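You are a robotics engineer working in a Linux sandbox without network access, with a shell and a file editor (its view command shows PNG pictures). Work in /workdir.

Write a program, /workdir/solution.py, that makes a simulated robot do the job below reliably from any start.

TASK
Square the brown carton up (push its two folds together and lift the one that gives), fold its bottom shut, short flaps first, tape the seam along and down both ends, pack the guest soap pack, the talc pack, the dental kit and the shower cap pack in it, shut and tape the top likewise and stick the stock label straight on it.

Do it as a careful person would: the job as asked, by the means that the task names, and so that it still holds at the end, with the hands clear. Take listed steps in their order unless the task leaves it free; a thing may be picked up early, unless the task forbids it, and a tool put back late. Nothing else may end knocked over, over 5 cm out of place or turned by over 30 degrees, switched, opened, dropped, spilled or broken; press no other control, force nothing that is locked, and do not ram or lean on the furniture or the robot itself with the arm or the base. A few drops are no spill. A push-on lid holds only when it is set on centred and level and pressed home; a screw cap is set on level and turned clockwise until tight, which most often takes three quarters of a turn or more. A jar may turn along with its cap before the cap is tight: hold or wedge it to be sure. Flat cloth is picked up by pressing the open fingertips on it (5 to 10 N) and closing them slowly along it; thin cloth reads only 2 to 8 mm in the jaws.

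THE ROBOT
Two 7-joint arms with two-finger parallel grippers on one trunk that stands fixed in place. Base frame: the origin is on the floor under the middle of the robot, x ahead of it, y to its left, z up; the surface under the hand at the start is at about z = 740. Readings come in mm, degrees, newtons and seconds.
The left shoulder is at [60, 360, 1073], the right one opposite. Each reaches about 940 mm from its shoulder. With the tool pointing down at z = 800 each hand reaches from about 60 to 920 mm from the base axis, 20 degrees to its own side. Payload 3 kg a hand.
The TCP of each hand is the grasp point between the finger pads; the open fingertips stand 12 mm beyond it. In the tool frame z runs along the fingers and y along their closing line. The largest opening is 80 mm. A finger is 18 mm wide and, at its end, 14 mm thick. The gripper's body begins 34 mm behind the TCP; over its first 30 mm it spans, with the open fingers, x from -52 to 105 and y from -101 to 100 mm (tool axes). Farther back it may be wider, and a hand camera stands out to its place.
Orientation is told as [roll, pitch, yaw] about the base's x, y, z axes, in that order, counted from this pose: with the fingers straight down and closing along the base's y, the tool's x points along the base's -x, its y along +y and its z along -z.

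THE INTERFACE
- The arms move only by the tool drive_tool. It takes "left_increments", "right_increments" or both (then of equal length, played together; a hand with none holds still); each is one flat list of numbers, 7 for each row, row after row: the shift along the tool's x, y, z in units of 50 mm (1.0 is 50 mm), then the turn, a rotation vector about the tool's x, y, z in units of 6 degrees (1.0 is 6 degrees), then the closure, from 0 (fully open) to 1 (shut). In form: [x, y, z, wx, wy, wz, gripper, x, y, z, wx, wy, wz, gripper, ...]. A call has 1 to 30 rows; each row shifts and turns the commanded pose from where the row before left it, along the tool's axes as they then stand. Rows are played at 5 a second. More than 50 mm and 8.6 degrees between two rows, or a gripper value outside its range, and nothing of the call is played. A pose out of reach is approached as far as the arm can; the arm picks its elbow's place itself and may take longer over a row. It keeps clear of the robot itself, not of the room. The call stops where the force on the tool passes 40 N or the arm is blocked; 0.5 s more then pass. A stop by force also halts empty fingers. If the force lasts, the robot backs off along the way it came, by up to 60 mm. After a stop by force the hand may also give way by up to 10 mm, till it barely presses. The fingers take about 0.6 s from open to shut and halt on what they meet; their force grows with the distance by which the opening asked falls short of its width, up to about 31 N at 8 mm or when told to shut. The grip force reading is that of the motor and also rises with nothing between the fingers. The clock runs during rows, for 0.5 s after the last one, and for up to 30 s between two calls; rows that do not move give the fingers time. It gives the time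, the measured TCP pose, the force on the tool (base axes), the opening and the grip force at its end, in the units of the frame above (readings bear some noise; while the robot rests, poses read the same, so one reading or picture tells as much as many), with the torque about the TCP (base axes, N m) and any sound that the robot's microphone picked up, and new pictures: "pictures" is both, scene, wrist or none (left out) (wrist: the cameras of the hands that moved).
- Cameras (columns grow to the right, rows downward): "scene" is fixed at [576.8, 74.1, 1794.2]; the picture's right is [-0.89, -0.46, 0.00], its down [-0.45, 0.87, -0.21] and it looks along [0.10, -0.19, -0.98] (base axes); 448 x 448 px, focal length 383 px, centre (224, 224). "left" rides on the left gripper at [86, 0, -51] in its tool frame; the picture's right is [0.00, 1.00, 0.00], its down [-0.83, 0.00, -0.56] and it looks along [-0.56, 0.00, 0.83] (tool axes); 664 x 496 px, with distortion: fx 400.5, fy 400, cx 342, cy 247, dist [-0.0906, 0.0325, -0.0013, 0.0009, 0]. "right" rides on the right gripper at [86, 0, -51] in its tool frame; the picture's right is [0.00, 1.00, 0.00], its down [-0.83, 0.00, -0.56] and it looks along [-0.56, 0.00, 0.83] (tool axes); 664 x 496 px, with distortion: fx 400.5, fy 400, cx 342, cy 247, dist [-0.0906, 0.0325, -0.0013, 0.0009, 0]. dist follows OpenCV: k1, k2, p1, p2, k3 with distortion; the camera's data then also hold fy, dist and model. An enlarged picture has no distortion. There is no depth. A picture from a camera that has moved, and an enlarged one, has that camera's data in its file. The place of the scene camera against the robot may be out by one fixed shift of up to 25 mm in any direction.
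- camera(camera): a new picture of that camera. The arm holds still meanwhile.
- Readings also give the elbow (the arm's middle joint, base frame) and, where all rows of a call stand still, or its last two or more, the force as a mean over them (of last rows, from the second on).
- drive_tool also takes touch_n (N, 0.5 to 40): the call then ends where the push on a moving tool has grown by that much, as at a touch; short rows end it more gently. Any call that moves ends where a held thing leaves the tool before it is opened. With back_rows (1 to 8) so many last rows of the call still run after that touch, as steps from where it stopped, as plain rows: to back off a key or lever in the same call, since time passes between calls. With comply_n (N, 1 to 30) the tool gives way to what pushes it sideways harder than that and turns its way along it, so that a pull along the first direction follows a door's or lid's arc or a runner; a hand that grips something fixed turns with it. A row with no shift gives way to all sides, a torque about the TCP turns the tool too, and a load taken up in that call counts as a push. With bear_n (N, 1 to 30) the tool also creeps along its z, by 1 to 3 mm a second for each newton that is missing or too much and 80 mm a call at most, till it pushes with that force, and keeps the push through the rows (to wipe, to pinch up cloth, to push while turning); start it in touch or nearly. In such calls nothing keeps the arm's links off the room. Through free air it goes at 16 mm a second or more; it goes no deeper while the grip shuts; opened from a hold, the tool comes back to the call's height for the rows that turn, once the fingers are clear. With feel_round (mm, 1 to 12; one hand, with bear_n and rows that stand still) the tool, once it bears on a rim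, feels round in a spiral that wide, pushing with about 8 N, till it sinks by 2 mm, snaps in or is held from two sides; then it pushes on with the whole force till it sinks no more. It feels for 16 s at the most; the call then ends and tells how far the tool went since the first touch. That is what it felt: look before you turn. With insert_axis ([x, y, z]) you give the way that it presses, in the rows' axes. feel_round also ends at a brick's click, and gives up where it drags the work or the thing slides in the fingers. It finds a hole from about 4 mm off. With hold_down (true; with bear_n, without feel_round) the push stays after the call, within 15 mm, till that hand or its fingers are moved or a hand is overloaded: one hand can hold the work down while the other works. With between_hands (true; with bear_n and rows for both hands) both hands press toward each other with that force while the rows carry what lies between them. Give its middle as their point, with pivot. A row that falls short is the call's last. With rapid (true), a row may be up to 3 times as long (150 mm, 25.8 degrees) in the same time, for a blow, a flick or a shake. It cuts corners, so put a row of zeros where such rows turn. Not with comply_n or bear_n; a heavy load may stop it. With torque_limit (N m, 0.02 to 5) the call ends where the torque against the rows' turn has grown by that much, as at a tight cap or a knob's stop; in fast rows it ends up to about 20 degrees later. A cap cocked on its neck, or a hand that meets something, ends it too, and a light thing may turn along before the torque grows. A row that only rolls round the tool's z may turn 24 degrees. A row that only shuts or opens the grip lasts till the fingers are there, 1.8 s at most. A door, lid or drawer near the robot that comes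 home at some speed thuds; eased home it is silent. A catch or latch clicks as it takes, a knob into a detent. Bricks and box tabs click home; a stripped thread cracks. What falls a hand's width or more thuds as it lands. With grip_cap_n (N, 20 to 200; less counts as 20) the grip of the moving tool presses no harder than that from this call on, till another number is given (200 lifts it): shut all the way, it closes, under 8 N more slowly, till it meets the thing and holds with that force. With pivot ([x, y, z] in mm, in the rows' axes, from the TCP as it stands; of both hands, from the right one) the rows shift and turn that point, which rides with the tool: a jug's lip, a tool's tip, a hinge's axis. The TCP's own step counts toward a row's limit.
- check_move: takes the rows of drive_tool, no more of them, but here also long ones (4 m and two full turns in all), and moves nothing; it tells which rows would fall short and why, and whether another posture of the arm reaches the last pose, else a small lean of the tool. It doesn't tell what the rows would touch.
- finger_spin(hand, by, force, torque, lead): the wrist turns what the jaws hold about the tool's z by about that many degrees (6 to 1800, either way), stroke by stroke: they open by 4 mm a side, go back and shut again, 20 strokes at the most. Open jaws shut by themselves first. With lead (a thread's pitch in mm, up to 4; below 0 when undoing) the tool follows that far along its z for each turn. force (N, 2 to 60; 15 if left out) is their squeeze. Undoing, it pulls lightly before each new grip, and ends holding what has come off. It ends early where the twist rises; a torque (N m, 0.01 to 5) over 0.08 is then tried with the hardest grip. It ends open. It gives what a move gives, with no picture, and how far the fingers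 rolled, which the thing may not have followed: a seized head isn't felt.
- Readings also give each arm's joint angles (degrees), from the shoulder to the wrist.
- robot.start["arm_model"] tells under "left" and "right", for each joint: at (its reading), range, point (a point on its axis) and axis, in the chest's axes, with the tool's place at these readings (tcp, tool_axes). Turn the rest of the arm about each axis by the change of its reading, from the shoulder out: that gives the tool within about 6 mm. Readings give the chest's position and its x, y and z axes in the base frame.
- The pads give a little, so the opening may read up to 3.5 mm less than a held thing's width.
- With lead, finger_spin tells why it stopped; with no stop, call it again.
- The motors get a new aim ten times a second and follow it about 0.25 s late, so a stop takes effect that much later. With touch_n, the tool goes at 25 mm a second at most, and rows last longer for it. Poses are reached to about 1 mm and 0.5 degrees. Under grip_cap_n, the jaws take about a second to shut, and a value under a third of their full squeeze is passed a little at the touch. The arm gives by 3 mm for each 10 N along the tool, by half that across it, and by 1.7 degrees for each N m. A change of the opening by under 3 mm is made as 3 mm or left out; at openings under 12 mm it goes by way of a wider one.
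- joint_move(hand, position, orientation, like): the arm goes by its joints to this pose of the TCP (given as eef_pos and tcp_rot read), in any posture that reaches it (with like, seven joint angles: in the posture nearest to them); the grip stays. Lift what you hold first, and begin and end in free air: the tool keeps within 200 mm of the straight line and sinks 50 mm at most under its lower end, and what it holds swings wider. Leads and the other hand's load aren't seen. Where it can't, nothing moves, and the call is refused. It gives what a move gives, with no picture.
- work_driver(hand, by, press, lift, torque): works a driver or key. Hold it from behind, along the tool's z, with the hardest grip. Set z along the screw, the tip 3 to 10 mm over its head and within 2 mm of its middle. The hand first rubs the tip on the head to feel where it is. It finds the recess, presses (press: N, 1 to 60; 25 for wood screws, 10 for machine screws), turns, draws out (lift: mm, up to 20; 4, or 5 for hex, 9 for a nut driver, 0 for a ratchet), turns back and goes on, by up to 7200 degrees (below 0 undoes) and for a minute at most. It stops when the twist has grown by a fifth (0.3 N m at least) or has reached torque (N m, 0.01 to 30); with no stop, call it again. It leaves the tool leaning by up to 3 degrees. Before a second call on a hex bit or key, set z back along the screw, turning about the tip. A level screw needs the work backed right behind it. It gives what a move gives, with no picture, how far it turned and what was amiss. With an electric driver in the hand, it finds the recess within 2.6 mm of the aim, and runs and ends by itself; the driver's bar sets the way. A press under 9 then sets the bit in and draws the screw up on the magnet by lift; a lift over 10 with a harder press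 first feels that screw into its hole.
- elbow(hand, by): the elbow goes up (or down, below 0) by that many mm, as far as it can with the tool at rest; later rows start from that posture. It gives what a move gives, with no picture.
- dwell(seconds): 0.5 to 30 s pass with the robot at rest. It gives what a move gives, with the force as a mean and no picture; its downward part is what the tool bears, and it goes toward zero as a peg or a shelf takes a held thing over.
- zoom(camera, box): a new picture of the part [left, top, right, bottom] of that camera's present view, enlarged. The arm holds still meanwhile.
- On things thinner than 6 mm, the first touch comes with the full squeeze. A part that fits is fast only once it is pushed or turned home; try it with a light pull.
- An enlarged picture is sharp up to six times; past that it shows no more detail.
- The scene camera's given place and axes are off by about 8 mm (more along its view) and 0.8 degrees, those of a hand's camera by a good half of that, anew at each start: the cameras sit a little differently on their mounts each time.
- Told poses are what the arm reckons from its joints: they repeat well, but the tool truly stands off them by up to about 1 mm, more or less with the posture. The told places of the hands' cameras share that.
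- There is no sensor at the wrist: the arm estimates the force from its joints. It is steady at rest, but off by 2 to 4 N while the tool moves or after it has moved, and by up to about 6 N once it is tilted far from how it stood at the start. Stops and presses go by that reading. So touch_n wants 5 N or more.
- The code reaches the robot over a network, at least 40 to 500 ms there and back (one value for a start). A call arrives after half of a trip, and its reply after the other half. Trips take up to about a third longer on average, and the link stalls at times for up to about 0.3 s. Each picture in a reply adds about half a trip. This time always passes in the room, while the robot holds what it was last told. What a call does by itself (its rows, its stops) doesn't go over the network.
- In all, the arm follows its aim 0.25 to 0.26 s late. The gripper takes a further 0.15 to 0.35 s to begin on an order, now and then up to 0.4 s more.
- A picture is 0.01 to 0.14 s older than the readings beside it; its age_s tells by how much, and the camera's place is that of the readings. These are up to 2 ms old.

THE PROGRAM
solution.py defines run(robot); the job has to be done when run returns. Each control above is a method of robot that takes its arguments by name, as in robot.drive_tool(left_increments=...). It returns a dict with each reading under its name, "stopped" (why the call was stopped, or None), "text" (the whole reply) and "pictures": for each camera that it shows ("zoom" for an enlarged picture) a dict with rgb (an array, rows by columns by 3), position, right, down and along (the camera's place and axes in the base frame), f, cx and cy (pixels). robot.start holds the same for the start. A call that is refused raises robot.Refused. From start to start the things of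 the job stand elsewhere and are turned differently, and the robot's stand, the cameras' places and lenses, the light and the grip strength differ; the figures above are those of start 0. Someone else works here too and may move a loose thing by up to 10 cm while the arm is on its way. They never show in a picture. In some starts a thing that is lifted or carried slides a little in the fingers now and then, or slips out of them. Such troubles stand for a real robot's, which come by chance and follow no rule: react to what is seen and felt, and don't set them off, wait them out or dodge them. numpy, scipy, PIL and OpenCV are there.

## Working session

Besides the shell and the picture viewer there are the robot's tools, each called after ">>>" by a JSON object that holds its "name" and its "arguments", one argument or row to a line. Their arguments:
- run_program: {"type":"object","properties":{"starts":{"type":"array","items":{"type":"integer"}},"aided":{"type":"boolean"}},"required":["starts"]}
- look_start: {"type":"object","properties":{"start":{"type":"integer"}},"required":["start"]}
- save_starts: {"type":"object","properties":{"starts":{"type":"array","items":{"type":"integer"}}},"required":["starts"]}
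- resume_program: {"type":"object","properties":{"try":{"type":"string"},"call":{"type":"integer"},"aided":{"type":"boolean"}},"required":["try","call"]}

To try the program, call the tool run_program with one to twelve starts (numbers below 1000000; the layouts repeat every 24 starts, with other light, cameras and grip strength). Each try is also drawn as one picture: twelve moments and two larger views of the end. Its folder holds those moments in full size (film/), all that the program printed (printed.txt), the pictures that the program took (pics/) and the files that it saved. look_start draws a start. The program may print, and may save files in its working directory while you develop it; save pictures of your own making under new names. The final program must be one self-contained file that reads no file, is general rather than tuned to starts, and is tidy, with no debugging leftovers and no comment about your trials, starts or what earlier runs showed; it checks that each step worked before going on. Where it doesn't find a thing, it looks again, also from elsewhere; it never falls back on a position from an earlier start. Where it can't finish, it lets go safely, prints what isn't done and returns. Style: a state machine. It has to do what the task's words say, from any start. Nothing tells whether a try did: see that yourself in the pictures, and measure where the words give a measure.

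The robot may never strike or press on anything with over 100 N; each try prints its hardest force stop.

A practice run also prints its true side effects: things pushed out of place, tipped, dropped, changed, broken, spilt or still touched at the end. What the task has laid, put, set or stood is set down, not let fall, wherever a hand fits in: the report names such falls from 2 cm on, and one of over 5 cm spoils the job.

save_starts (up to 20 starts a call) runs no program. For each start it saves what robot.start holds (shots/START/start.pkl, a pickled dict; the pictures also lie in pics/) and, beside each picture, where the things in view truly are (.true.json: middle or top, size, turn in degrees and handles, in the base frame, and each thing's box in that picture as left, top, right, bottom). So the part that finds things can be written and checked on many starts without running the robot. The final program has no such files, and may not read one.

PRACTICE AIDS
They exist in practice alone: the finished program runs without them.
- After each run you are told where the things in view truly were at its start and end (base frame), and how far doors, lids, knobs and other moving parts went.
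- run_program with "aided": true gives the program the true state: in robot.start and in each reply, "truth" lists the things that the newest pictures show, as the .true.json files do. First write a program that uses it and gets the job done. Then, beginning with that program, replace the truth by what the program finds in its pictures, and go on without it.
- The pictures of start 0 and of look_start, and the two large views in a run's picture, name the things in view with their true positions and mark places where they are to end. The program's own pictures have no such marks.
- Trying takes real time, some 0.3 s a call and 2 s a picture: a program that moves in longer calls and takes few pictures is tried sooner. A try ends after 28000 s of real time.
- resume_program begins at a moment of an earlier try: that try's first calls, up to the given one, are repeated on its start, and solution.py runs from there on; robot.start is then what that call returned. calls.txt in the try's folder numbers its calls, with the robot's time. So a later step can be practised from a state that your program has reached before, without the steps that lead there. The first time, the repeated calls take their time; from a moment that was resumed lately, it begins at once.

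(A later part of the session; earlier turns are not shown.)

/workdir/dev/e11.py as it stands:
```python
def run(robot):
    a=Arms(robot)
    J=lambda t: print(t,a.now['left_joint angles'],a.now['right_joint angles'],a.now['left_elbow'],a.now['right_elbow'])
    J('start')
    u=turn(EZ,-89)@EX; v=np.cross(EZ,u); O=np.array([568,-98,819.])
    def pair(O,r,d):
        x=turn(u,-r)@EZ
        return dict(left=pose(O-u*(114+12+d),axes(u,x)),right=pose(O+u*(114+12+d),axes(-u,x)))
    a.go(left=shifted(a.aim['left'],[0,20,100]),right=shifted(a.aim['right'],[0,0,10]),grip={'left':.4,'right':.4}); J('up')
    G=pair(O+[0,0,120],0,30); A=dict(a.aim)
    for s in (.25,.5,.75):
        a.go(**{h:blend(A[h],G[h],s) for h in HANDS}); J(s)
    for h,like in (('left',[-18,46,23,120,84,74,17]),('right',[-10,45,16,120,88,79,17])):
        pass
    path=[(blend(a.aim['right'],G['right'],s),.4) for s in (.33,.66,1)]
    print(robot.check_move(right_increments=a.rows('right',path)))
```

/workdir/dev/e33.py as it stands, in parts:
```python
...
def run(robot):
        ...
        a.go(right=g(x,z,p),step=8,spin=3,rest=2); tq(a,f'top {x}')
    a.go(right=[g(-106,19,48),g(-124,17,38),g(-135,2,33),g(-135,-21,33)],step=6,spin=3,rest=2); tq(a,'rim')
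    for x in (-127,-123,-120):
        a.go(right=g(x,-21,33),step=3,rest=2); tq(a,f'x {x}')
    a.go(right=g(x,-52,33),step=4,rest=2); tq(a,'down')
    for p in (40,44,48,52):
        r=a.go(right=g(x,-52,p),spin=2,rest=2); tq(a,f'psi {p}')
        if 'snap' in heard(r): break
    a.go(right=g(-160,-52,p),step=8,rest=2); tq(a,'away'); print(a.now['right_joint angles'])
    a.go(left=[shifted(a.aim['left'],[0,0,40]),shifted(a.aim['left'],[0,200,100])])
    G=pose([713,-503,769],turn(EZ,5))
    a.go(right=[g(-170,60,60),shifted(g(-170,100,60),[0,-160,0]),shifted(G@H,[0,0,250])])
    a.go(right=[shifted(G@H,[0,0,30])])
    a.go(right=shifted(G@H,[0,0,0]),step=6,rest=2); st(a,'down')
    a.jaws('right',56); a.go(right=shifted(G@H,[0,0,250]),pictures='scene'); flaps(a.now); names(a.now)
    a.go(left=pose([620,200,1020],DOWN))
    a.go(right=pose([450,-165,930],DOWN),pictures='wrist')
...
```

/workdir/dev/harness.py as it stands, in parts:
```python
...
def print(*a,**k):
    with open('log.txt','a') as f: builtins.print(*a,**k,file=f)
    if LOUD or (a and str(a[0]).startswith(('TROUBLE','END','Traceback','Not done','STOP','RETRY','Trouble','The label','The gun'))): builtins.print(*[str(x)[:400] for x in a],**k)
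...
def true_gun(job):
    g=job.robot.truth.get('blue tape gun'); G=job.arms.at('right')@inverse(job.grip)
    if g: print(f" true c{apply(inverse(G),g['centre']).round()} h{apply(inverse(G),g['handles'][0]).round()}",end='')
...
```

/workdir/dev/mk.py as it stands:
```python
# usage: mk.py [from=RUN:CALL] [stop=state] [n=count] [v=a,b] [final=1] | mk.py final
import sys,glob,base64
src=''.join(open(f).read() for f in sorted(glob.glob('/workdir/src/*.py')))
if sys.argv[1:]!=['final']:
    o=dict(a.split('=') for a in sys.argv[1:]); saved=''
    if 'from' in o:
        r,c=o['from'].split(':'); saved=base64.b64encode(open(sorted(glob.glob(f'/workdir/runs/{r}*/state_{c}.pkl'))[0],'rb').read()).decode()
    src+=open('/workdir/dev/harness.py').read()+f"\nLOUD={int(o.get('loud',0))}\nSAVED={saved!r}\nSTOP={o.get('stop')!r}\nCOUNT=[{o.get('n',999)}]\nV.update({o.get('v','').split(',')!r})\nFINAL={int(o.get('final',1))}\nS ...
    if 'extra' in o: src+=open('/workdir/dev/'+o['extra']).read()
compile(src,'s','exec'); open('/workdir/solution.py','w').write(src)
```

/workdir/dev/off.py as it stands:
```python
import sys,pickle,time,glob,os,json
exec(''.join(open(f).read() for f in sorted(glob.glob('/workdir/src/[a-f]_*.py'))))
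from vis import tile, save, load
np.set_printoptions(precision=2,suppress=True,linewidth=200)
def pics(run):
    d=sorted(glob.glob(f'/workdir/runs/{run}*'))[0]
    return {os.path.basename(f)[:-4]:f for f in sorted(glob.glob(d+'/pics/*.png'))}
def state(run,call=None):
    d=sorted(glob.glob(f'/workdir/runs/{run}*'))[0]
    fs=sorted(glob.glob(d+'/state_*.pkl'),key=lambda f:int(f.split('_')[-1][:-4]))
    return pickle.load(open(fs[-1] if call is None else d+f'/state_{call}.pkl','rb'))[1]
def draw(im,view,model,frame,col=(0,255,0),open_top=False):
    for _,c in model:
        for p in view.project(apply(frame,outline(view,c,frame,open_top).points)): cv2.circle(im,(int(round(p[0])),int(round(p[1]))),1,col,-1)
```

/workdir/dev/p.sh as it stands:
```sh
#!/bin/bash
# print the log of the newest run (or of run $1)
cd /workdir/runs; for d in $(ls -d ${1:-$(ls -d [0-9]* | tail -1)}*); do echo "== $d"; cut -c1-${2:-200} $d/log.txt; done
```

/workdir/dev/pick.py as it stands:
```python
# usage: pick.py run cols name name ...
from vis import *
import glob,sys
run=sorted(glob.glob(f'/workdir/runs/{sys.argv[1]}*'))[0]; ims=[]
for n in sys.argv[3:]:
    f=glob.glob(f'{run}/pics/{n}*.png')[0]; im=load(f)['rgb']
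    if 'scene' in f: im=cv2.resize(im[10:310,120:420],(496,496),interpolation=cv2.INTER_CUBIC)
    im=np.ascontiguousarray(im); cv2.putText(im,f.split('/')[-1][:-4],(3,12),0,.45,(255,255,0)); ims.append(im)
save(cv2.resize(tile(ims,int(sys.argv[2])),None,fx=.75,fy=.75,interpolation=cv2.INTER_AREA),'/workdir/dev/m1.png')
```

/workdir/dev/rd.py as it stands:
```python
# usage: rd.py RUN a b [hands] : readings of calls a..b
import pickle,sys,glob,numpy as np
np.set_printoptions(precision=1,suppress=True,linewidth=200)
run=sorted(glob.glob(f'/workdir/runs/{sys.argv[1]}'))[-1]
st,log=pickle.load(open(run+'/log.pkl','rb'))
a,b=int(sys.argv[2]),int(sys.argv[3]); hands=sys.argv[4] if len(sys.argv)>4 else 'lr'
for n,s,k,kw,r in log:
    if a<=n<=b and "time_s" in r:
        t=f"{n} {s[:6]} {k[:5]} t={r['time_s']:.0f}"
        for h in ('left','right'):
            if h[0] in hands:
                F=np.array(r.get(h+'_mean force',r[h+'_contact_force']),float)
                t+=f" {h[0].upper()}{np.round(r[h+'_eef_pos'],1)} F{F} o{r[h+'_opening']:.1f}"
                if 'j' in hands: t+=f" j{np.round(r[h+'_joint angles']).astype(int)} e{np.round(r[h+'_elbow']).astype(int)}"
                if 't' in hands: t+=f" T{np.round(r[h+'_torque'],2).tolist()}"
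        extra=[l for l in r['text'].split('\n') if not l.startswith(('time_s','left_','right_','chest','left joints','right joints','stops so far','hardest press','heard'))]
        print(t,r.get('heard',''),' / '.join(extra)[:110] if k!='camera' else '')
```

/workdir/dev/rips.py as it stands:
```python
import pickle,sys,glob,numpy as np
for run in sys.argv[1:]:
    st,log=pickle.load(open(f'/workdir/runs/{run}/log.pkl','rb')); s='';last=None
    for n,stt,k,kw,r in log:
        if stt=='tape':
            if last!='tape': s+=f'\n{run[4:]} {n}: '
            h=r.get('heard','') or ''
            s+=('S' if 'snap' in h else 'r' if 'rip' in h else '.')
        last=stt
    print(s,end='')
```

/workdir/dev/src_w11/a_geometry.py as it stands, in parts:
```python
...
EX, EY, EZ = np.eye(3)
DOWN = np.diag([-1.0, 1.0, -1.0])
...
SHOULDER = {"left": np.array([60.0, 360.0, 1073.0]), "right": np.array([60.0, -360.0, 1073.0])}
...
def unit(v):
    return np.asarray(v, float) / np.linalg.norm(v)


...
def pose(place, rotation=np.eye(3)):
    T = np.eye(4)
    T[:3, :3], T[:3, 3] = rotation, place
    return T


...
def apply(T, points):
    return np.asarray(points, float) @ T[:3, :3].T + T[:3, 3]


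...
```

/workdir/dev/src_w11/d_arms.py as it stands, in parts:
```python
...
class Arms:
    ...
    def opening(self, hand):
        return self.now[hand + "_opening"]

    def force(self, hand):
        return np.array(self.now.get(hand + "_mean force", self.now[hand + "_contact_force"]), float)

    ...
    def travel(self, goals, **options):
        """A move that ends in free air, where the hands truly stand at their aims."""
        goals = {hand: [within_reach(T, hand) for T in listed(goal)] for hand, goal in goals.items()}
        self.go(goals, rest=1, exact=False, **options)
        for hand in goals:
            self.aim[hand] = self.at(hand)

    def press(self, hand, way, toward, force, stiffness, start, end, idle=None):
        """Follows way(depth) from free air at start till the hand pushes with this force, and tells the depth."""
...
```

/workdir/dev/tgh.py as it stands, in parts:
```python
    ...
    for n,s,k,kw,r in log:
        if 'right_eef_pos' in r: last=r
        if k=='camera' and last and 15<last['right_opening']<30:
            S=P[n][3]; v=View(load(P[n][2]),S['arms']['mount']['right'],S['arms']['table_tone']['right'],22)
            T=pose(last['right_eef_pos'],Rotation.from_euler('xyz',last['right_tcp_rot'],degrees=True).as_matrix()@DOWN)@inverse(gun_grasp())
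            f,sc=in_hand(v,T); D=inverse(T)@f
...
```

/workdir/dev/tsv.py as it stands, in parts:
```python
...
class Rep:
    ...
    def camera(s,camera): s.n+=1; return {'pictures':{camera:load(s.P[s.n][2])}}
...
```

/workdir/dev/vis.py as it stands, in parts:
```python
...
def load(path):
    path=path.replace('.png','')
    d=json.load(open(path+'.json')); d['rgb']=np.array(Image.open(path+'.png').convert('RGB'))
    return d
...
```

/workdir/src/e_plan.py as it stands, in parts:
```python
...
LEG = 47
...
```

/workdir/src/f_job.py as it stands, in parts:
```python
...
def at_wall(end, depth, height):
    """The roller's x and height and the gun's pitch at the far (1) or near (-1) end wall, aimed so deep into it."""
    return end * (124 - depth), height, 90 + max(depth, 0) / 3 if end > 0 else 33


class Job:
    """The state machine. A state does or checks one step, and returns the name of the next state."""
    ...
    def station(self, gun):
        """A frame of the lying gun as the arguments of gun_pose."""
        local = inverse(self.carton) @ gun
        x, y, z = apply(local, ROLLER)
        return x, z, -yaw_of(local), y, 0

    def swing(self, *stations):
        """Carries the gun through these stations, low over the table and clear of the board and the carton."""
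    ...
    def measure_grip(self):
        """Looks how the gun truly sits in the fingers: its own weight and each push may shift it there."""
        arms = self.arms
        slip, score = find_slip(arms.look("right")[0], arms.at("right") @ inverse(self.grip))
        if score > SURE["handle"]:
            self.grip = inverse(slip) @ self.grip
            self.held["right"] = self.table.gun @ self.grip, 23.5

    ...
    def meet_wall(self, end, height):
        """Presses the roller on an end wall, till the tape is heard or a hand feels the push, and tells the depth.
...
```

View /workdir/runs/087_start10/film.png

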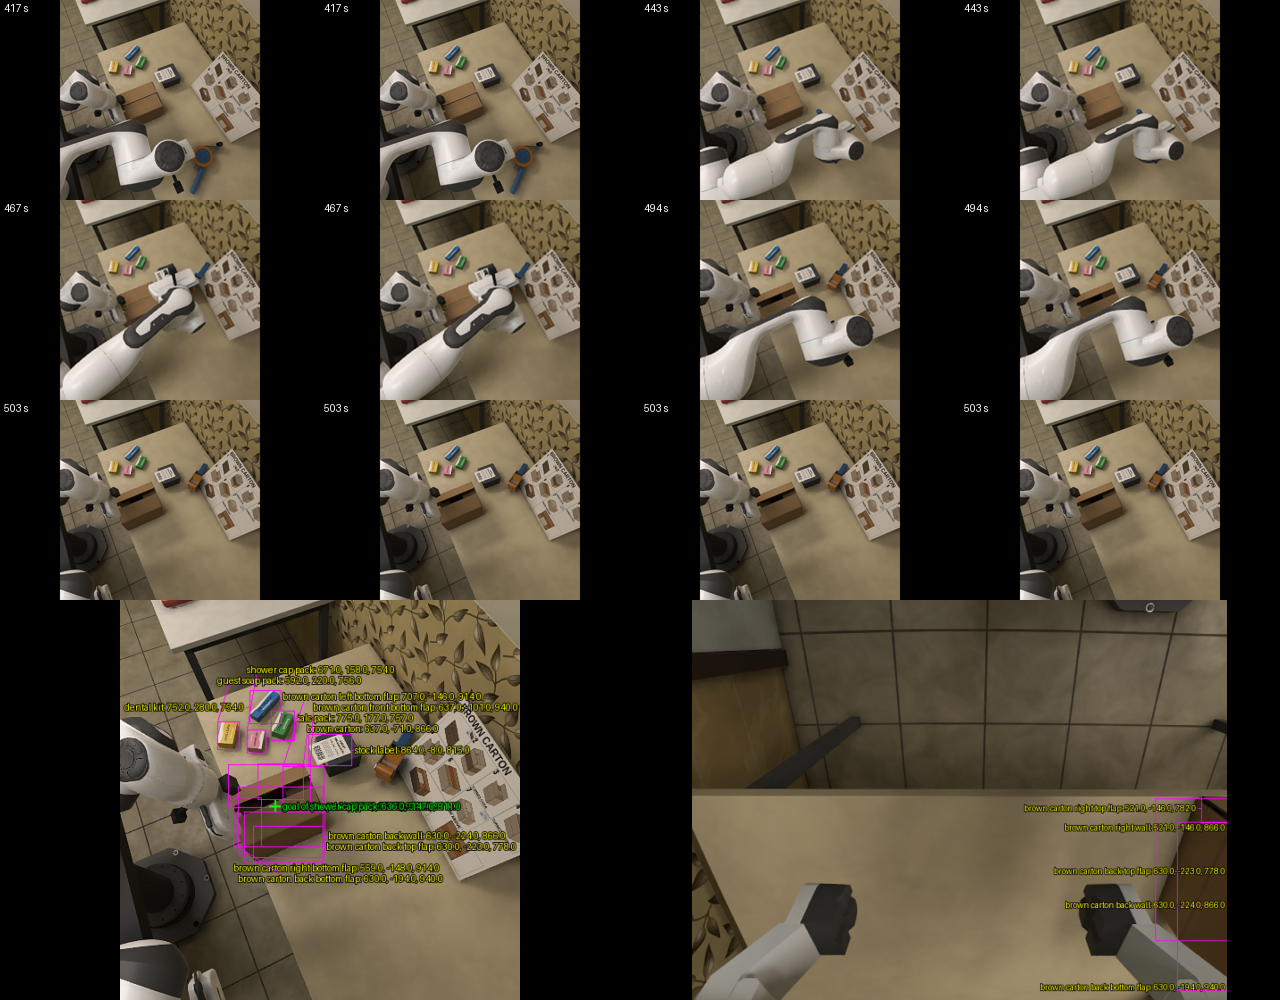

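```bash
cd /workdir; python3 - <<'E'
import pickle,glob,numpy as np,re
for d in sorted(glob.glob('runs/0[5-9]*')):
    try: st,log=pickle.load(open(d+'/log.pkl','rb'))
    except Exception: continue
    g=[r['right_grip_force'] for n,s,k,kw,r in log if s=='tape' and 'right_grip_force' in r and 21<r['right_opening']<24]
    held={h:0 for h in ('left','right')}; t0=None; out=[]; last=None; since={}
    for n,s,k,kw,r in log:
        if 'time_s' not in r or 'left_opening' not in r: continue
        if last:
            for h in held:
                if last[h+'_grip_force']>15 and last[h+'_opening']>15: held[h]+=r['time_s']-last['time_s']; since.setdefault(h,last['time_s'])
                else: since.pop(h,None)
        if r.get('stopped') and 'left the tool' in r['stopped']:
            h='left' if 'left hand' in r['stopped'] else 'right'
            out.append(f"{n}:{s}:{h[0]}:row{re.findall(r'row (\d+)',r['stopped'])[0]}:t{r['time_s']:.0f}:held{r['time_s']-since.get(h,0):.0f}")
        last=r
    if g or out: print(d[5:],np.median(g) if g else None,{h:round(v) for h,v in held.items()},out)
E
```

```text
071_start22 39.95 {'left': 57, 'right': 173} []
074_start13 23.1 {'left': 16, 'right': 66} []
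074_start16 37.849999999999994 {'left': 17, 'right': 65} []
074_start2 43.9 {'left': 16, 'right': 83} ['156:put_gun_back:r:row23:t359:held83']
074_start20 23.0 {'left': 17, 'right': 88} []
074_start4 44.1 {'left': 19, 'right': 73} []
074_start8 34.0 {'left': 64, 'right': 184} []
075_start0 31.0 {'left': 57, 'right': 190} []
075_start10 20.8 {'left': 16, 'right': 12} ['123:recover:r:row11:t309:held12']
075_start13 23.0 {'left': 17, 'right': 65} ['133:tape:r:row7:t310:held5', '236:take_gun:r:row8:t488:held2', '248:tape:r:row19:t510:held8']
075_start16 38.0 {'left': 65, 'right': 404} []
075_start18 44.0 {'left': 74, 'right': 103} ['318:tape:r:row24:t766:held9']
075_start2 43.9 {'left': 201, 'right': 88} []
075_start20 None {'left': 16, 'right': 8} ['141:tape:r:row18:t340:held8']
075_start21 44.0 {'left': 74, 'right': 185} []
075_start4 44.0 {'left': 68, 'right': 199} []
076_start20 None {'left': 0, 'right': 100} ['39:survey:r:row21:t86:held28']
080_start1 22.0 {'left': 56, 'right': 192} []
080_start10 20.0 {'left': 16, 'right': 418} ['223:tape:r:row26:t545:held6']
080_start13 23.0 {'left': 57, 'right': 88} ['291:pack:l:row4:t601:held1']
080_start18 44.0 {'left': 72, 'right': 208} []
080_start2 44.1 {'left': 61, 'right': 176} ['12:clear_space:l:row4:t27:held1']
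080_start20 23.0 {'left': 64, 'right': 367} ['331:pack:l:row10:t717:held3']
080_start21 44.0 {'left': 74, 'right': 186} []
080_start3 21.0 {'left': 60, 'right': 953} ['673:recover:r:row13:t1611:held105', '780:tape:r:row27:t1839:held7', '962:tape:r:row8:t2236:held3']
080_start4 44.0 {'left': 69, 'right': 200} []
080_start7 38.0 {'left': 58, 'right': 180} []
081_start3 21.0 {'left': 0, 'right': 107} []
082_start3 21.0 {'left': 0, 'right': 40} []
084_start3 21.0 {'left': 0, 'right': 107} []
085_start10 20.1 {'left': 0, 'right': 98} []
087_start10 20.0 {'left': 0, 'right': 33} ['184:tape:r:row10:t467:held31']
```

```bash
cd /workdir; cat > dev/x.py <<'E'
def tell(job,tag):
    a=job.arms; h,a.heard=a.heard,''
    print(f"\n{tag} R{a.force('right')} L{a.force('left')} T={a.now['right_torque']} o={a.opening('right')} {h}",end='')
def _tape(self):
    arms,roller,roll=self.arms,self.roller,self.roll
    self.swing(self.station(self.table.gun), (150, 0, 90, -390, 30), (145, self.rim - LEG, 90, -125, 90))
    arms.travel({"right": roller(140, -LEG, 90)}, step=30)
    depth, arms.heard = self.meet_wall(1, -LEG), ""
    for deeper in range(0, 13, 2):
        roll(at_wall(1, depth + deeper, -20), step=4)
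        if "rip" in arms.heard:
            break
    tell(self,'wall')
    for st in ((124,-19,91),(134, -18, 90),(134,-10,90),(134,-2,90), (134, 8, 90), (128,14,87.5),(122, 20, 85),(113,20,82.5), (104, 20, 80)):
        roll(st,step=6); tell(self,st); self.robot.camera(camera='right'); true_gun(self)
    self.measure_grip()
    raise Stop
Job.tape=_tape
E
python3 dev/mk.py from=080_start10:160 n=2 extra=x.py final=0
```

```text
(no output)
```

>>> {"name": "resume_program", "arguments": {
  "try": "080_start10",
  "call": 160,
  "aided": true
}}

```text
start 10: the program ran to its end; ended at 482 s after 43 calls; force stops 0; side effects: gc carton back bottom is still touched; gc carton front bottom is still touched; gc gun is still touched; picture: runs/088_start10/film.png
truly, at the start (base frame, mm): brown carton middle [661.0, -234.0, 742.0], turned -55.0 degrees; guest soap pack middle [592.0, -32.0, 756.0], turned -85.0 degrees; brown carton inside top [625.0, -259.0, 818.0], turned -55.0 degrees; talc pack middle [775.0, 177.0, 757.0], turned -136.0 degrees; dental kit middle [729.0, -5.0, 754.0], turned -152.0 degrees; shower cap pack middle [671.0, 158.0, 754.0], turned 59.0 degrees; stock label middle [864.0, -8.0, 815.0], turned -92.0 degrees; brown carton left bottom flap middle [572.0, -254.0, 748.0], turned to 0.0 degrees (shut 90.0, open 0.0); brown carton front bottom flap middle [588.0, -285.0, 742.0], turned to 0.0 degrees (shut 90.0, open 0.0); brown carton left wall middle [641.0, -205.0, 748.0], turned to 2.0 degrees (shut 90.0, open 0.0); brown carton back bottom flap middle [674.0, -408.0, 751.0], turned to 0.0 degrees (shut 90.0, open 0.0); label feeder middle [890.0, -9.0, 777.0], turned -92.0 degrees; brown carton left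 top flap middle [711.0, -157.0, 748.0], turned to 0.0 degrees (shut 90.0, open 0.0); brown carton back wall middle [747.0, -357.0, 751.0], turned to 178.0 degrees (shut 90.0, open 0.0); brown carton front top flap middle [734.0, -183.0, 742.0], turned to 0.0 degrees (shut 90.0, open 0.0)
truly, at the end (base frame, mm): brown carton middle [642.0, -70.0, 866.0], turned 179.0 degrees; guest soap pack middle [592.0, 220.0, 756.0], turned -120.0 degrees; brown carton inside top [641.0, -146.0, 911.0], turned 179.0 degrees; talc pack middle [775.0, 177.0, 757.0], turned -136.0 degrees; dental kit middle [752.0, 280.0, 754.0], turned -151.0 degrees; shower cap pack middle [671.0, 158.0, 754.0], turned 59.0 degrees; stock label middle [864.0, -8.0, 815.0], turned -92.0 degrees; brown carton right bottom flap middle [564.0, -147.0, 913.0], turned to 90.0 degrees (shut 90.0, open 0.0); blue tape gun middle [764.0, -148.0, 1083.0], turned -13.0 degrees; brown carton right wall middle [526.0, -145.0, 866.0], turned to 87.8 degrees (shut 90.0, open 0.0); brown carton back bottom flap middle [635.0, -185.0, 917.0], turned to 90.1 degrees (shut 90.0, open 0.0); brown carton front bottom flap middle [641.0, -108.0, 917.0], turned to 90.3 degrees (shut 90.0, open 0.0); brown carton back wall middle [634.0, -223.0, 866.0], turned to 92.2 degrees (shut 90.0, open 0.0); brown carton right top flap middle [526.0, -145.0, 781.0], turned to 0.0 degrees (shut 90.0, open 0.0); brown carton left bottom flap middle [712.0, -146.0, 913.0], turned to 90.0 degrees (shut 90.0, open 0.0); brown carton back top flap middle [634.0, -223.0, 778.0], turned to 0.8 degrees (shut 90.0, open 0.0)
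truly, parts that move: brown carton left bottom flap turns from 90 (shut) to 0 (open) degrees: 0 at the start, 0 to 90 on the way, 90 at the end; brown carton front bottom flap turns from 90 (shut) to 0 (open) degrees: 0 at the start, 0 to 90.3 on the way, 90.3 at the end; brown carton left wall turns from 90 (shut) to 0 (open) degrees: 2 at the start, 2 to 87.8 on the way, 87.8 at the end; brown carton back bottom flap turns from 90 (shut) to 0 (open) degrees: 0 at the start, 0 to 90.1 on the way, 90.1 at the end; brown carton left top flap turns from 90 (shut) to 0 (open) degrees: 0 at the start, 0 to 0 on the way, 0 at the end; brown carton back wall turns from 90 (shut) to 0 (open) degrees: 178 at the start, 92.2 to 178 on the way, 92.2 at the end; brown carton front top flap turns from 90 (shut) to 0 (open) degrees: 0 at the start, 0 to 0 on the way, 0 at the end; brown carton right bottom flap turns from 90 (shut) to 0 (open) degrees: 89.9 at the start, 89.9 to 90 on the way, 90 at the end
END 203 481.9
```

```bash
cd /workdir; dev/p.sh 088 900
```

```text
== 088_start10
[take_gun 160]  gun [ 814. -562.] 35 s=0.81 slip 6.7 roller [ -2.5   0.  -19.6] s=0.66 true c[ 1. -1. 28.] h[-93. -17.  29.] meet_wall=12.000
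wall R[ 5.2 -0.  -3.8] L[-0.9  0.2 10.4] T=[-0.05, -0.54, 0.08] o=23.2 rip
(124, -19, 91) R[ 2.9 -0.8 -4.5] L[-0.1 -0.3 10.3] T=[-0.08, -0.11, 0.17] o=22.3  true c[ 3.  0. 29.] h[-90. -19.  26.]
(134, -18, 90) R[-0.  -0.7 -3.1] L[ 0.1 -0.3 10.3] T=[-0.24, 0.11, 0.02] o=22.0  true c[ 4.  0. 29.] h[-91. -17.  26.]
(134, -10, 90) R[ 0.3 -1.4 -5.4] L[ 0.1 -0.3 10.3] T=[-0.03, 0.12, -0.02] o=22.0  true c[ 4. -0. 29.] h[-91. -18.  25.]
(134, -2, 90) R[ 0.5 -1.5 -3.4] L[ 0.2 -0.3 10.2] T=[-0.16, 0.11, -0.04] o=22.0  true c[ 3.  0. 29.] h[-90. -18.  26.]
(134, 8, 90) R[ 1.3 -0.6 -4.4] L[ 0.2 -0.3 10.3] T=[0.02, 0.17, 0.06] o=22.0  true c[ 3. -0. 29.] h[-90. -18.  25.]
(128, 14, 87.5) R[ 1.  -2.4 -3.7] L[ 0.2 -0.2 10.3] T=[-0.1, 0.23, 0.08] o=22.0  true c[ 4.  0. 29.] h[-90. -17.  25.]
(122, 20, 85) R[ 0.1 -1.7 -3.3] L[ 0.2 -0.3 10.2] T=[-0.05, 0.08, 0.04] o=22.0  true c[ 3. -0. 29.] h[-91. -17.  26.]
(113, 20, 82.5) R[ 1.  -0.9 -2.5] L[ 0.3 -0.3 10.2] T=[-0.22, 0.12, 0.1] o=22.0  true c[ 3. -0. 29.] h[-90. -18.  25.]
(104, 20, 80) R[ 1.2 -1.2 -2.8] L[ 0.3 -0.3 10.3] T=[-0.16, 0.16, -0.01] o=22.0  true c[ 3. -0. 29.] h[-90. -17.  26.] slip -3.0 roller [0.4 0.  9.2] s=0.75 true c[ 3. -0. 27.] h[-91. -17.  28.]END 203 481.9
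```

```bash
cd /workdir; python3 dev/mk.py from=080_start10:160 n=22 stop=flip
```

```text
(no output)
```

>>> {"name": "resume_program", "arguments": {
  "try": "080_start10",
  "call": 160,
  "aided": true
}}

```text
start 10: the program ran to its end; ended at 703 s after 142 calls; force stops 0; side effects: none; picture: runs/089_start10/film.png
truly, at the start (base frame, mm): brown carton middle [661.0, -234.0, 742.0], turned -55.0 degrees; guest soap pack middle [592.0, -32.0, 756.0], turned -85.0 degrees; brown carton inside top [625.0, -259.0, 818.0], turned -55.0 degrees; talc pack middle [775.0, 177.0, 757.0], turned -136.0 degrees; dental kit middle [729.0, -5.0, 754.0], turned -152.0 degrees; shower cap pack middle [671.0, 158.0, 754.0], turned 59.0 degrees; stock label middle [864.0, -8.0, 815.0], turned -92.0 degrees; brown carton left bottom flap middle [572.0, -254.0, 748.0], turned to 0.0 degrees (shut 90.0, open 0.0); brown carton front bottom flap middle [588.0, -285.0, 742.0], turned to 0.0 degrees (shut 90.0, open 0.0); brown carton left wall middle [641.0, -205.0, 748.0], turned to 2.0 degrees (shut 90.0, open 0.0); brown carton back bottom flap middle [674.0, -408.0, 751.0], turned to 0.0 degrees (shut 90.0, open 0.0); label feeder middle [890.0, -9.0, 777.0], turned -92.0 degrees; brown carton left top flap middle [711.0, -157.0, 748.0], turned to 0.0 degrees (shut 90.0, open 0.0); brown carton back wall middle [747.0, -357.0, 751.0], turned to 178.0 degrees (shut 90.0, open 0.0); brown carton front top flap middle [734.0, -183.0, 742.0], turned to 0.0 degrees (shut 90.0, open 0.0)
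truly, at the end (base frame, mm): brown carton middle [642.0, -69.0, 866.0], turned 180.0 degrees; guest soap pack middle [592.0, 220.0, 756.0], turned -120.0 degrees; brown carton inside top [642.0, -146.0, 911.0], turned 180.0 degrees; talc pack middle [775.0, 177.0, 757.0], turned -136.0 degrees; dental kit middle [752.0, 280.0, 754.0], turned -151.0 degrees; shower cap pack middle [671.0, 158.0, 754.0], turned 59.0 degrees; stock label middle [864.0, -8.0, 815.0], turned -92.0 degrees; brown carton back bottom flap middle [636.0, -184.0, 917.0], turned to 90.1 degrees (shut 90.0, open 0.0); brown carton front bottom flap middle [642.0, -107.0, 917.0], turned to 90.3 degrees (shut 90.0, open 0.0); brown carton back wall middle [636.0, -223.0, 866.0], turned to 92.2 degrees (shut 90.0, open 0.0); brown carton right bottom flap middle [566.0, -147.0, 913.0], turned to 90.0 degrees (shut 90.0, open 0.0); brown carton left bottom flap middle [713.0, -145.0, 913.0], turned to 90.0 degrees (shut 90.0, open 0.0); brown carton right wall middle [527.0, -145.0, 866.0], turned to 87.8 degrees (shut 90.0, open 0.0); brown carton left wall middle [751.0, -146.0, 866.0], turned to 87.8 degrees (shut 90.0, open 0.0); brown carton back top flap middle [636.0, -222.0, 778.0], turned to 0.7 degrees (shut 90.0, open 0.0); brown carton front top flap middle [642.0, -70.0, 778.0], turned to 0.9 degrees (shut 90.0, open 0.0)
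truly, parts that move: brown carton left bottom flap turns from 90 (shut) to 0 (open) degrees: 0 at the start, 0 to 90 on the way, 90 at the end; brown carton front bottom flap turns from 90 (shut) to 0 (open) degrees: 0 at the start, 0 to 90.3 on the way, 90.3 at the end; brown carton left wall turns from 90 (shut) to 0 (open) degrees: 2 at the start, 2 to 87.8 on the way, 87.8 at the end; brown carton back bottom flap turns from 90 (shut) to 0 (open) degrees: 0 at the start, 0 to 90.3 on the way, 90.1 at the end; brown carton left top flap turns from 90 (shut) to 0 (open) degrees: 0 at the start, 0 to 0 on the way, 0 at the end; brown carton back wall turns from 90 (shut) to 0 (open) degrees: 178 at the start, 92.2 to 178 on the way, 92.2 at the end; brown carton front top flap turns from 90 (shut) to 0 (open) degrees: 0 at the start, -0.1 to 0.9 on the way, 0.9 at the end; brown carton right bottom flap turns from 90 (shut) to 0 (open) degrees: 89.9 at the start, 89.9 to 90 on the way, 90 at the end
STOP at flip 301
END 301 702.2
```

```bash
cd /workdir; dev/p.sh 089 1200; python3 dev/rips.py 089_start10
```

```text
== 089_start10
[take_gun 160]  gun [ 814. -562.] 35 s=0.81[tape 169] slip 6.0 roller [ -2.2  -0.  -17.4] s=0.67 true c[ 1.  0. 27.] h[-93. -17.  28.] meet_wall=12.000 slip -2.1 roller [0.3 0.  5.9] s=0.74 true c[ 3.  0. 28.] h[-91. -18.  29.] slip -0.6 roller [0.1 0.  2. ] s=0.85 true c[ 3.  0. 28.] h[-91. -18.  29.] meet_wall=6.000 slip 4.8 roller [ -1.6   0.  -19.7] s=0.42 true c[ 4. -1. 36.] h[-90. -13.  28.][check_gun 219]  gun [ 820. -559.] 35 s=0.81[check_tape 221]  fits 0.51 0.51  C [ 635. -142.] -1 s=0.51 a=90 e=[-2.6  3.4] 0.4 W=87.8 B[90 90 90 90] T[. . 1 1] t90
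[fold_long 224][take_gun 240]  gun [ 821. -558.] 35 s=0.81[tape 249] slip 7.3 roller [ -2.9   0.  -21.3] s=0.66 true c[ 1. -0. 28.] h[-92. -17.  28.] meet_wall=4.000 slip -0.8 roller [0.2 0.  2.2] s=0.74 true c[ 2. -0. 28.] h[-91. -17.  29.] slip -0.0 roller [ 0.  0. -0.] s=0.84 true c[ 2. -0. 28.] h[-91. -17.  28.] meet_wall=8.000 slip 4.5 roller [ -1.5   0.  -20.7] s=0.36 true c[ 9. -2. 38.] h[-85. -14.  28.][check_gun 296]  gun [ 829. -553.] 35 s=0.81[check_tape 298]  fits 0.51 0.52  C [ 636. -142.] -1 s=0.51 a=90 e=[-3.2  3.5] -0.9 W=87.8 B[90 90 90 90] T[. . 1 1] t90
 shows=1.000STOP at flip 301
END 301 702.2
W=87.8 B[90 90 90 90] T[. . 1 1] t90

start10 170: ........r....r...S.r.......r.....r.....S..........
start10 250: .......r.r...r.r.......r......r.....S..........
```

```bash
cd /workdir; python3 dev/rd.py 089_start10 176 190 r | cut -c1-120;  python3 dev/rd.py 080_start4 144 158 r | cut -c1-120; cat > dev/x.py <<'E'
def _tape(self):
    arms,roller,roll=self.arms,self.roller,self.roll
    self.swing(self.station(self.table.gun), (150, 0, 90, -390, 30), (145, self.rim - LEG, 90, -125, 90))
    arms.travel({"right": roller(140, -LEG, 90)}, step=30)
    self.measure_grip()
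    roll((134, 8, 90), (122, 20, 85), (100, 20, 80), step=8)
    top = -arms.press("right", lambda depth: roller(100, -depth, 80), -EZ, 11, 2.2, -18, 4)
    x=100; print(arms.heard)
    for g in (-20,22,-24,26,-28,30,-33,36,-40,44,-50):
        arms.heard=''; roll((x,top+10,80),(x+g,top+10,80),step=8); x+=g
        a=arms.heard; arms.heard=''; roll((x,top,80),step=3)
        print(g,repr(a),repr(arms.heard),arms.force('right'))
    raise Stop
Job.tape=_tape
E
python3 dev/mk.py from=080_start10:160 n=2 extra=x.py final=0; python3 dev/pick.py 2>&1 | tail -3; ls runs/089_start10/pics | head -30
```

```text
176 tape drive t=455 R[ 793.2 -150.2 1039.5] F[ 4.  -0.9 -2.4] o22.0  
177 tape drive t=456 R[ 793.1 -150.6 1039.4] F[ 4.  -0.9 -2.6] o22.3  
178 tape drive t=457 R[ 793.1 -150.4 1039.1] F[ 4.4 -1.4 -3. ] o22.3 rip 
179 tape drive t=458 R[ 793.3 -150.2 1038.8] F[ 4.4 -0.7 -2.5] o22.3  
180 tape drive t=460 R[ 793.3 -150.6 1038.4] F[ 4.4 -1.1 -3.2] o22.6  
181 tape drive t=461 R[ 793.5 -150.3 1038.1] F[ 4.9 -1.2 -2.9] o22.6  
182 tape drive t=462 R[ 792.9 -150.2 1037.6] F[ 4.5 -1.7 -3.4] o23.2  
183 tape drive t=465 R[ 792.6 -150.1 1063.1] F[ 3.4 -1.6 -5.6] o23.2 rip 
184 tape drive t=470 R[ 742.3 -149.2 1109.4] F[ 1.9 -1.6 -2.7] o22.0  
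186 tape drive t=471 R[ 742.4 -150.1 1108.1] F[ 0.5 -1.3 -3.1] o22.0  
187 tape drive t=473 R[ 742.  -149.9 1104.4] F[ 1.6 -1.6  2.4] o22.0 snap, rip 
188 tape drive t=474 R[ 741.8 -149.8 1104.3] F[ 1.7 -1.9  9.2] o22.0  
189 tape drive t=477 R[ 669.8 -148.9 1104.3] F[ 1.  -1.1  9.8] o22.0 rip, rip 
190 tape drive t=482 R[ 669.4 -148.6 1104.3] F[ 1.5 -1.8 10.9] o22.0  
144 tape drive t=398 R[ 385.4 -285.9 1091.8] F[-2.2 -4.3 -0.1] o21.8 rip, rip, rip, rip 
145 tape drive t=399 R[ 385.4 -285.8 1091.8] F[-2.7 -4.5  1.8] o21.8  
146 tape drive t=405 R[ 300.7 -308.2 1023.5] F[ 3.2 -2.6 -3.9] o22.7  the right upper arm leant on something, up to 10 N
147 tape drive t=407 R[ 301.2 -307.7 1023.6] F[ 1.1 -3.4 -4.3] o22.7  the right upper arm leant on something, up to 7 N
148 tape drive t=408 R[ 307.6 -306.1 1023. ] F[-3.8 -3.3 -6.1] o22.7  the right upper arm leant on something, up to 6 N
149 tape drive t=410 R[ 309.4 -305.1 1022.8] F[-4.1 -3.6 -6.7] o22.7  
150 tape drive t=412 R[ 311.1 -304.7 1022.6] F[-4.1 -3.2 -6.1] o22.7  
151 tape drive t=414 R[ 311.1 -304.9  997.3] F[-5.  -4.1 -4.9] o22.7  
152 tape drive t=417 R[ 326.7 -300.7 1012. ] F[-5.7 -4.7 -7.3] o22.4  
153 tape drive t=419 R[ 336.7 -298.8 1020.1] F[-5.4 -2.8 -4.3] o22.4  
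154 tape drive t=421 R[ 346.8 -295.4 1026.8] F[-6.4 -2.8 -6.2] o22.1 snap, rip 
155 tape drive t=423 R[ 322.2 -302.  1026.7] F[-5.8 -4.  -5.9] o22.1  
156 tape drive t=425 R[ 322.7 -301.9 1026.5] F[-5.6 -3.5 -6.3] o22.1  
157 tape drive t=427 R[ 356.8 -438.  1026.4] F[-5.8 -3.  -5.8] o22.1 snap 
158 tape drive t=432 R[ 554.5 -600.5  788.7] F[-1.3 -1.9 -5.6] o21.8  
    run=sorted(glob.glob(f'/workdir/runs/{sys.argv[1]}*'))[0]; ims=[]
                                          ~~~~~~~~^^^
IndexError: list index out of range
199_right.json
199_right.png
211_right.json
211_right.png
224_right.json
224_right.png
239_right.json
239_right.png
254_right.json
254_right.png
262_right.json
262_right.png
264_left.json
264_left.png
265_right.json
265_right.png
285_right.json
285_right.png
296_right.json
296_right.png
305_right.json
305_right.png
320_right.json
320_right.png
335_right.json
335_right.png
344_right.json
344_right.png
346_left.json
346_left.png
```

>>> {"name": "resume_program", "arguments": {
  "try": "080_start10",
  "call": 160,
  "aided": true
}}

```text
start 10: the program ran to its end; ended at 506 s after 40 calls; force stops 0; side effects: gc carton back bottom is still touched; gc carton front bottom is still touched; gc gun is still touched; picture: runs/090_start10/film.png
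truly, at the start (base frame, mm): brown carton middle [661.0, -234.0, 742.0], turned -55.0 degrees; guest soap pack middle [592.0, -32.0, 756.0], turned -85.0 degrees; brown carton inside top [625.0, -259.0, 818.0], turned -55.0 degrees; talc pack middle [775.0, 177.0, 757.0], turned -136.0 degrees; dental kit middle [729.0, -5.0, 754.0], turned -152.0 degrees; shower cap pack middle [671.0, 158.0, 754.0], turned 59.0 degrees; stock label middle [864.0, -8.0, 815.0], turned -92.0 degrees; brown carton left bottom flap middle [572.0, -254.0, 748.0], turned to 0.0 degrees (shut 90.0, open 0.0); brown carton front bottom flap middle [588.0, -285.0, 742.0], turned to 0.0 degrees (shut 90.0, open 0.0); brown carton left wall middle [641.0, -205.0, 748.0], turned to 2.0 degrees (shut 90.0, open 0.0); brown carton back bottom flap middle [674.0, -408.0, 751.0], turned to 0.0 degrees (shut 90.0, open 0.0); label feeder middle [890.0, -9.0, 777.0], turned -92.0 degrees; brown carton left top flap middle [711.0, -157.0, 748.0], turned to 0.0 degrees (shut 90.0, open 0.0); brown carton back wall middle [747.0, -357.0, 751.0], turned to 178.0 degrees (shut 90.0, open 0.0); brown carton front top flap middle [734.0, -183.0, 742.0], turned to 0.0 degrees (shut 90.0, open 0.0)
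truly, at the end (base frame, mm): brown carton middle [642.0, -70.0, 866.0], turned 179.0 degrees; guest soap pack middle [592.0, 220.0, 756.0], turned -120.0 degrees; brown carton inside top [641.0, -146.0, 911.0], turned 179.0 degrees; talc pack middle [775.0, 177.0, 757.0], turned -136.0 degrees; dental kit middle [752.0, 280.0, 754.0], turned -151.0 degrees; shower cap pack middle [671.0, 158.0, 754.0], turned 59.0 degrees; stock label middle [864.0, -8.0, 815.0], turned -92.0 degrees; brown carton right bottom flap middle [565.0, -147.0, 913.0], turned to 90.0 degrees (shut 90.0, open 0.0); blue tape gun middle [725.0, -146.0, 1078.0], turned 2.0 degrees; brown carton right wall middle [526.0, -145.0, 866.0], turned to 87.8 degrees (shut 90.0, open 0.0); brown carton back bottom flap middle [635.0, -185.0, 917.0], turned to 90.3 degrees (shut 90.0, open 0.0); brown carton front bottom flap middle [642.0, -108.0, 917.0], turned to 90.3 degrees (shut 90.0, open 0.0); brown carton back wall middle [635.0, -223.0, 866.0], turned to 92.2 degrees (shut 90.0, open 0.0); brown carton right top flap middle [526.0, -145.0, 781.0], turned to 0.0 degrees (shut 90.0, open 0.0); brown carton left bottom flap middle [712.0, -146.0, 913.0], turned to 90.0 degrees (shut 90.0, open 0.0); brown carton back top flap middle [635.0, -223.0, 778.0], turned to 0.7 degrees (shut 90.0, open 0.0)
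truly, parts that move: brown carton left bottom flap turns from 90 (shut) to 0 (open) degrees: 0 at the start, 0 to 90 on the way, 90 at the end; brown carton front bottom flap turns from 90 (shut) to 0 (open) degrees: 0 at the start, 0 to 90.3 on the way, 90.3 at the end; brown carton left wall turns from 90 (shut) to 0 (open) degrees: 2 at the start, 2 to 87.8 on the way, 87.8 at the end; brown carton back bottom flap turns from 90 (shut) to 0 (open) degrees: 0 at the start, 0 to 90.3 on the way, 90.3 at the end; brown carton left top flap turns from 90 (shut) to 0 (open) degrees: 0 at the start, 0 to 0 on the way, 0 at the end; brown carton back wall turns from 90 (shut) to 0 (open) degrees: 178 at the start, 92.2 to 178 on the way, 92.2 at the end; brown carton front top flap turns from 90 (shut) to 0 (open) degrees: 0 at the start, 0 to 0 on the way, 0 at the end; brown carton right bottom flap turns from 90 (shut) to 0 (open) degrees: 89.9 at the start, 89.9 to 90 on the way, 90 at the end
END 200 506.3
```

```bash
cd /workdir; dev/p.sh 090 900; cat dev/pick.py
```

```text
== 090_start10
[take_gun 160]  gun [ 814. -562.] 35 s=0.81 slip 6.6 roller [ -2.5   0.  -19.5] s=0.67 true c[ 1. -1. 27.] h[-93. -18.  28.]rip
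-20 '' 'rip' [-1.6  0.2 10.7]
22 '' 'rip' [ 1.4 -1.4  9.1]
-24 '' 'rip' [ 0.9 -1.3  9.5]
26 '' 'rip' [ 1.  -2.   9.7]
-28 '' 'rip' [ 0.1 -2.1 10.2]
30 '' 'rip' [ 0.3 -0.6  6.6]
-33 '' 'rip' [-0.3 -2.   7.3]
36 '' 'rip' [ 0.2 -1.9  5.4]
-40 '' 'rip' [ 1.3 -0.7  6.8]
44 '' 'rip' [ 1.2 -2.6  4.2]
-50 '' 'snap, rip' [ 0.9 -1.5  7.1]
END 200 506.3
# usage: pick.py run cols name name ...
from vis import *
import glob,sys
run=sorted(glob.glob(f'/workdir/runs/{sys.argv[1]}*'))[0]; ims=[]
for n in sys.argv[3:]:
    f=glob.glob(f'{run}/pics/{n}*.png')[0]; im=load(f)['rgb']
    if 'scene' in f: im=cv2.resize(im[10:310,120:420],(496,496),interpolation=cv2.INTER_CUBIC)
    im=np.ascontiguousarray(im); cv2.putText(im,f.split('/')[-1][:-4],(3,12),0,.45,(255,255,0)); ims.append(im)
save(cv2.resize(tile(ims,int(sys.argv[2])),None,fx=.75,fy=.75,interpolation=cv2.INTER_AREA),'/workdir/dev/m1.png')
```

```bash
cd /workdir/dev; cat > t.py <<'E'
from ds import *
for d in sorted(glob.glob('/workdir/runs/080*')+glob.glob('/workdir/runs/075*')+glob.glob('/workdir/runs/07[14]*')):
    try: st,log=pickle.load(open(d+'/log.pkl','rb'))
    except Exception: continue
    best=None; lean=[]
    for n,s,k,kw,r in log:
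        if 'leant' in r.get('text',''): lean.append((n,s,[l for l in r['text'].split('\n') if 'leant' in l][0][4:60].replace('leant on something, up to','')))
        if s=='tape' and 'right_eef_pos' in r and 21<r['right_opening']<25:
            T=pose(r['right_eef_pos'],Rotation.from_euler('xyz',r['right_tcp_rot'],degrees=True).as_matrix()@DOWN)
            end=apply(T,[115,0,2]); S=SHOULDER['right']; E=np.array(r['right_elbow']); u=unit(E-S)
            t=np.clip((end-S)@u,0,316); dist=np.linalg.norm(end-S-t*u)
            if best is None or dist<best[0]: best=(round(dist),n,(end-S).round(),(E-S).round(),np.round(r['right_joint angles']).astype(int).tolist())
    print(d.split('/')[-1],best,lean[:6])
E
python3 t.py; python3 pick.py 089_start10 3 211 239 254 335
```

```text
071_start22 (267, 148, array([218., 156.,  11.]), array([ 40., -23., 323.]), [14, -8, -23, 159, 76, 94, -29]) [(229, 'pack', 'left forearm  13 N')]
074_start0 None []
074_start10 None []
074_start13 (246, 153, array([187., 168.,  12.]), array([ 19.,  59., 321.]), [-48, -17, 41, 164, 82, 106, -31]) []
074_start16 (139, 146, array([127.,  61.,  12.]), array([ 31.,  14., 325.]), [-46, -12, 23, 161, 51, 113, -37]) [(140, 'tape', 'right upper arm  9 N'), (141, 'tape', 'right upper arm  4 N')]
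074_start18 None []
074_start2 (138, 142, array([137.,  26.,  14.]), array([ 35.,  -6., 325.]), [-52, -10, 17, 160, 49, 112, -36]) [(142, 'tape', 'right upper arm  9 N'), (143, 'tape', 'right upper arm  6 N')]
074_start20 (226, 151, array([189., 131.,  11.]), array([ 26.,  45., 322.]), [-52, -16, 36, 164, 76, 107, -32]) []
074_start21 None []
074_start4 (225, 140, array([235.,  78., 108.]), array([ 43.,  57., 319.]), [-70, -17, 47, 150, 64, 123, -6]) [(141, 'tape', 'right upper arm  11 N'), (142, 'tape', 'right upper arm  5 N')]
074_start8 (286, 166, array([224., 187.,  12.]), array([ 29.,  48., 322.]), [-46, -14, 41, 162, 89, 100, -29]) [(247, 'pack', 'left forearm  16 N'), (248, 'pack', 'left forearm  5 N')]
075_start0 (296, 150, array([219., 209.,  10.]), array([ 25.,  54., 321.]), [-43, -14, 43, 162, 93, 99, -29]) [(238, 'pack', 'left forearm  14 N'), (239, 'pack', 'left forearm  6 N'), (240, 'pack', 'left forearm  4 N')]
075_start1 None []
075_start10 (354, 121, array([ 628., -119.,   11.]), array([ 293., -109.,   94.]), [-28, 60, 31, 30, 5, 99, -1]) []
075_start13 (503, 195, array([645., 171.,  87.]), array([ 243., -107.,  190.]), [-36, 43, 41, 95, 64, 79, 53]) []
075_start16 (168, 147, array([128., 110.,   8.]), array([-19.,  50., 322.]), [-43, -23, 16, 173, 67, 108, -34]) [(235, 'pack', 'left forearm  15 N')]
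075_start18 (374, 151, array([256., 280.,   6.]), array([-41., 105., 306.]), [-34, -26, 50, 167, 121, 86, -21]) [(238, 'pack', 'left forearm  16 N'), (239, 'pack', 'left forearm  5 N'), (240, 'pack', 'left forearm  5 N')]
075_start2 (188, 162, array([168., 101.,  12.]), array([ 35.,  89., 312.]), [-73, -24, 47, 167, 74, 116, -35]) []
075_start20 None []
075_start21 (270, 165, array([214., 190.,  13.]), array([ 26., 113., 305.]), [-65, -24, 61, 163, 94, 111, -28]) [(254, 'pack', 'left forearm  13 N')]
075_start4 (151, 143, array([153.,  23.,  13.]), array([ 50., -15., 322.]), [-52, -6, 22, 155, 48, 113, -36]) [(230, 'pack', 'left forearm  15 N'), (231, 'pack', 'left forearm  5 N'), (232, 'pack', 'left forearm  5 N')]
080_start1 (211, 152, array([206.,  25.,  38.]), array([ -41., -173.,  274.]), [-131, 32, 97, 156, 40, 88, -1]) [(212, 'pack', 'left forearm  6 N')]
080_start10 (239, 311, array([243.,  82.,  41.]), array([ 70.,  45., 316.]), [-86, -14, 61, 156, 73, 113, -17]) []
080_start13 (219, 184, array([224.,  48.,  39.]), array([ 60.,  -7., 321.]), [-70, -6, 40, 154, 61, 110, -18]) [(241, 'pack', 'left forearm  6 N')]
080_start18 (305, 171, array([279., 127.,  38.]), array([-10.,  55., 322.]), [-42, -21, 24, 164, 86, 92, -8]) [(227, 'pack', 'left forearm  5 N'), (228, 'pack', 'left forearm  6 N')]
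080_start2 (159, 160, array([152.,  58.,  14.]), array([ 35.,  31., 323.]), [-65, -15, 33, 163, 59, 113, -36]) [(227, 'pack', 'left forearm  5 N')]
080_start20 (230, 169, array([226.,  20.,  40.]), array([ -80., -186.,  256.]), [-137, 38, 98, 159, 42, 80, 3]) [(298, 'pack', 'left forearm  6 N')]
080_start21 (251, 181, array([258.,  47.,  39.]), array([ 66., -26., 319.]), [-67, -3, 38, 151, 65, 106, -15]) [(236, 'pack', 'left forearm  6 N')]
080_start3 (251, 929, array([228.,  82., -63.]), array([  99., -106.,  292.]), [-71, 14, 46, 155, 64, 87, -32]) [(508, 'pack', 'left forearm  5 N'), (510, 'pack', 'left forearm  4 N')]
080_start4 (147, 146, array([149.,  30.,  16.]), array([ 51.,   2., 323.]), [-66, -9, 36, 157, 50, 114, -36]) [(146, 'tape', 'right upper arm  10 N'), (147, 'tape', 'right upper arm  7 N'), (148, 'tape', 'right upper arm  6 N'), (213, 'pack', 'left forearm  6 N'), (214, 'pack', 'left forearm  5 N')]
080_start7 (248, 164, array([254.,  56.,  40.]), array([ 65., -16., 320.]), [-71, -4, 43, 152, 66, 107, -16]) [(220, 'pack', 'left forearm  6 N'), (221, 'pack', 'left forearm  4 N')]
```

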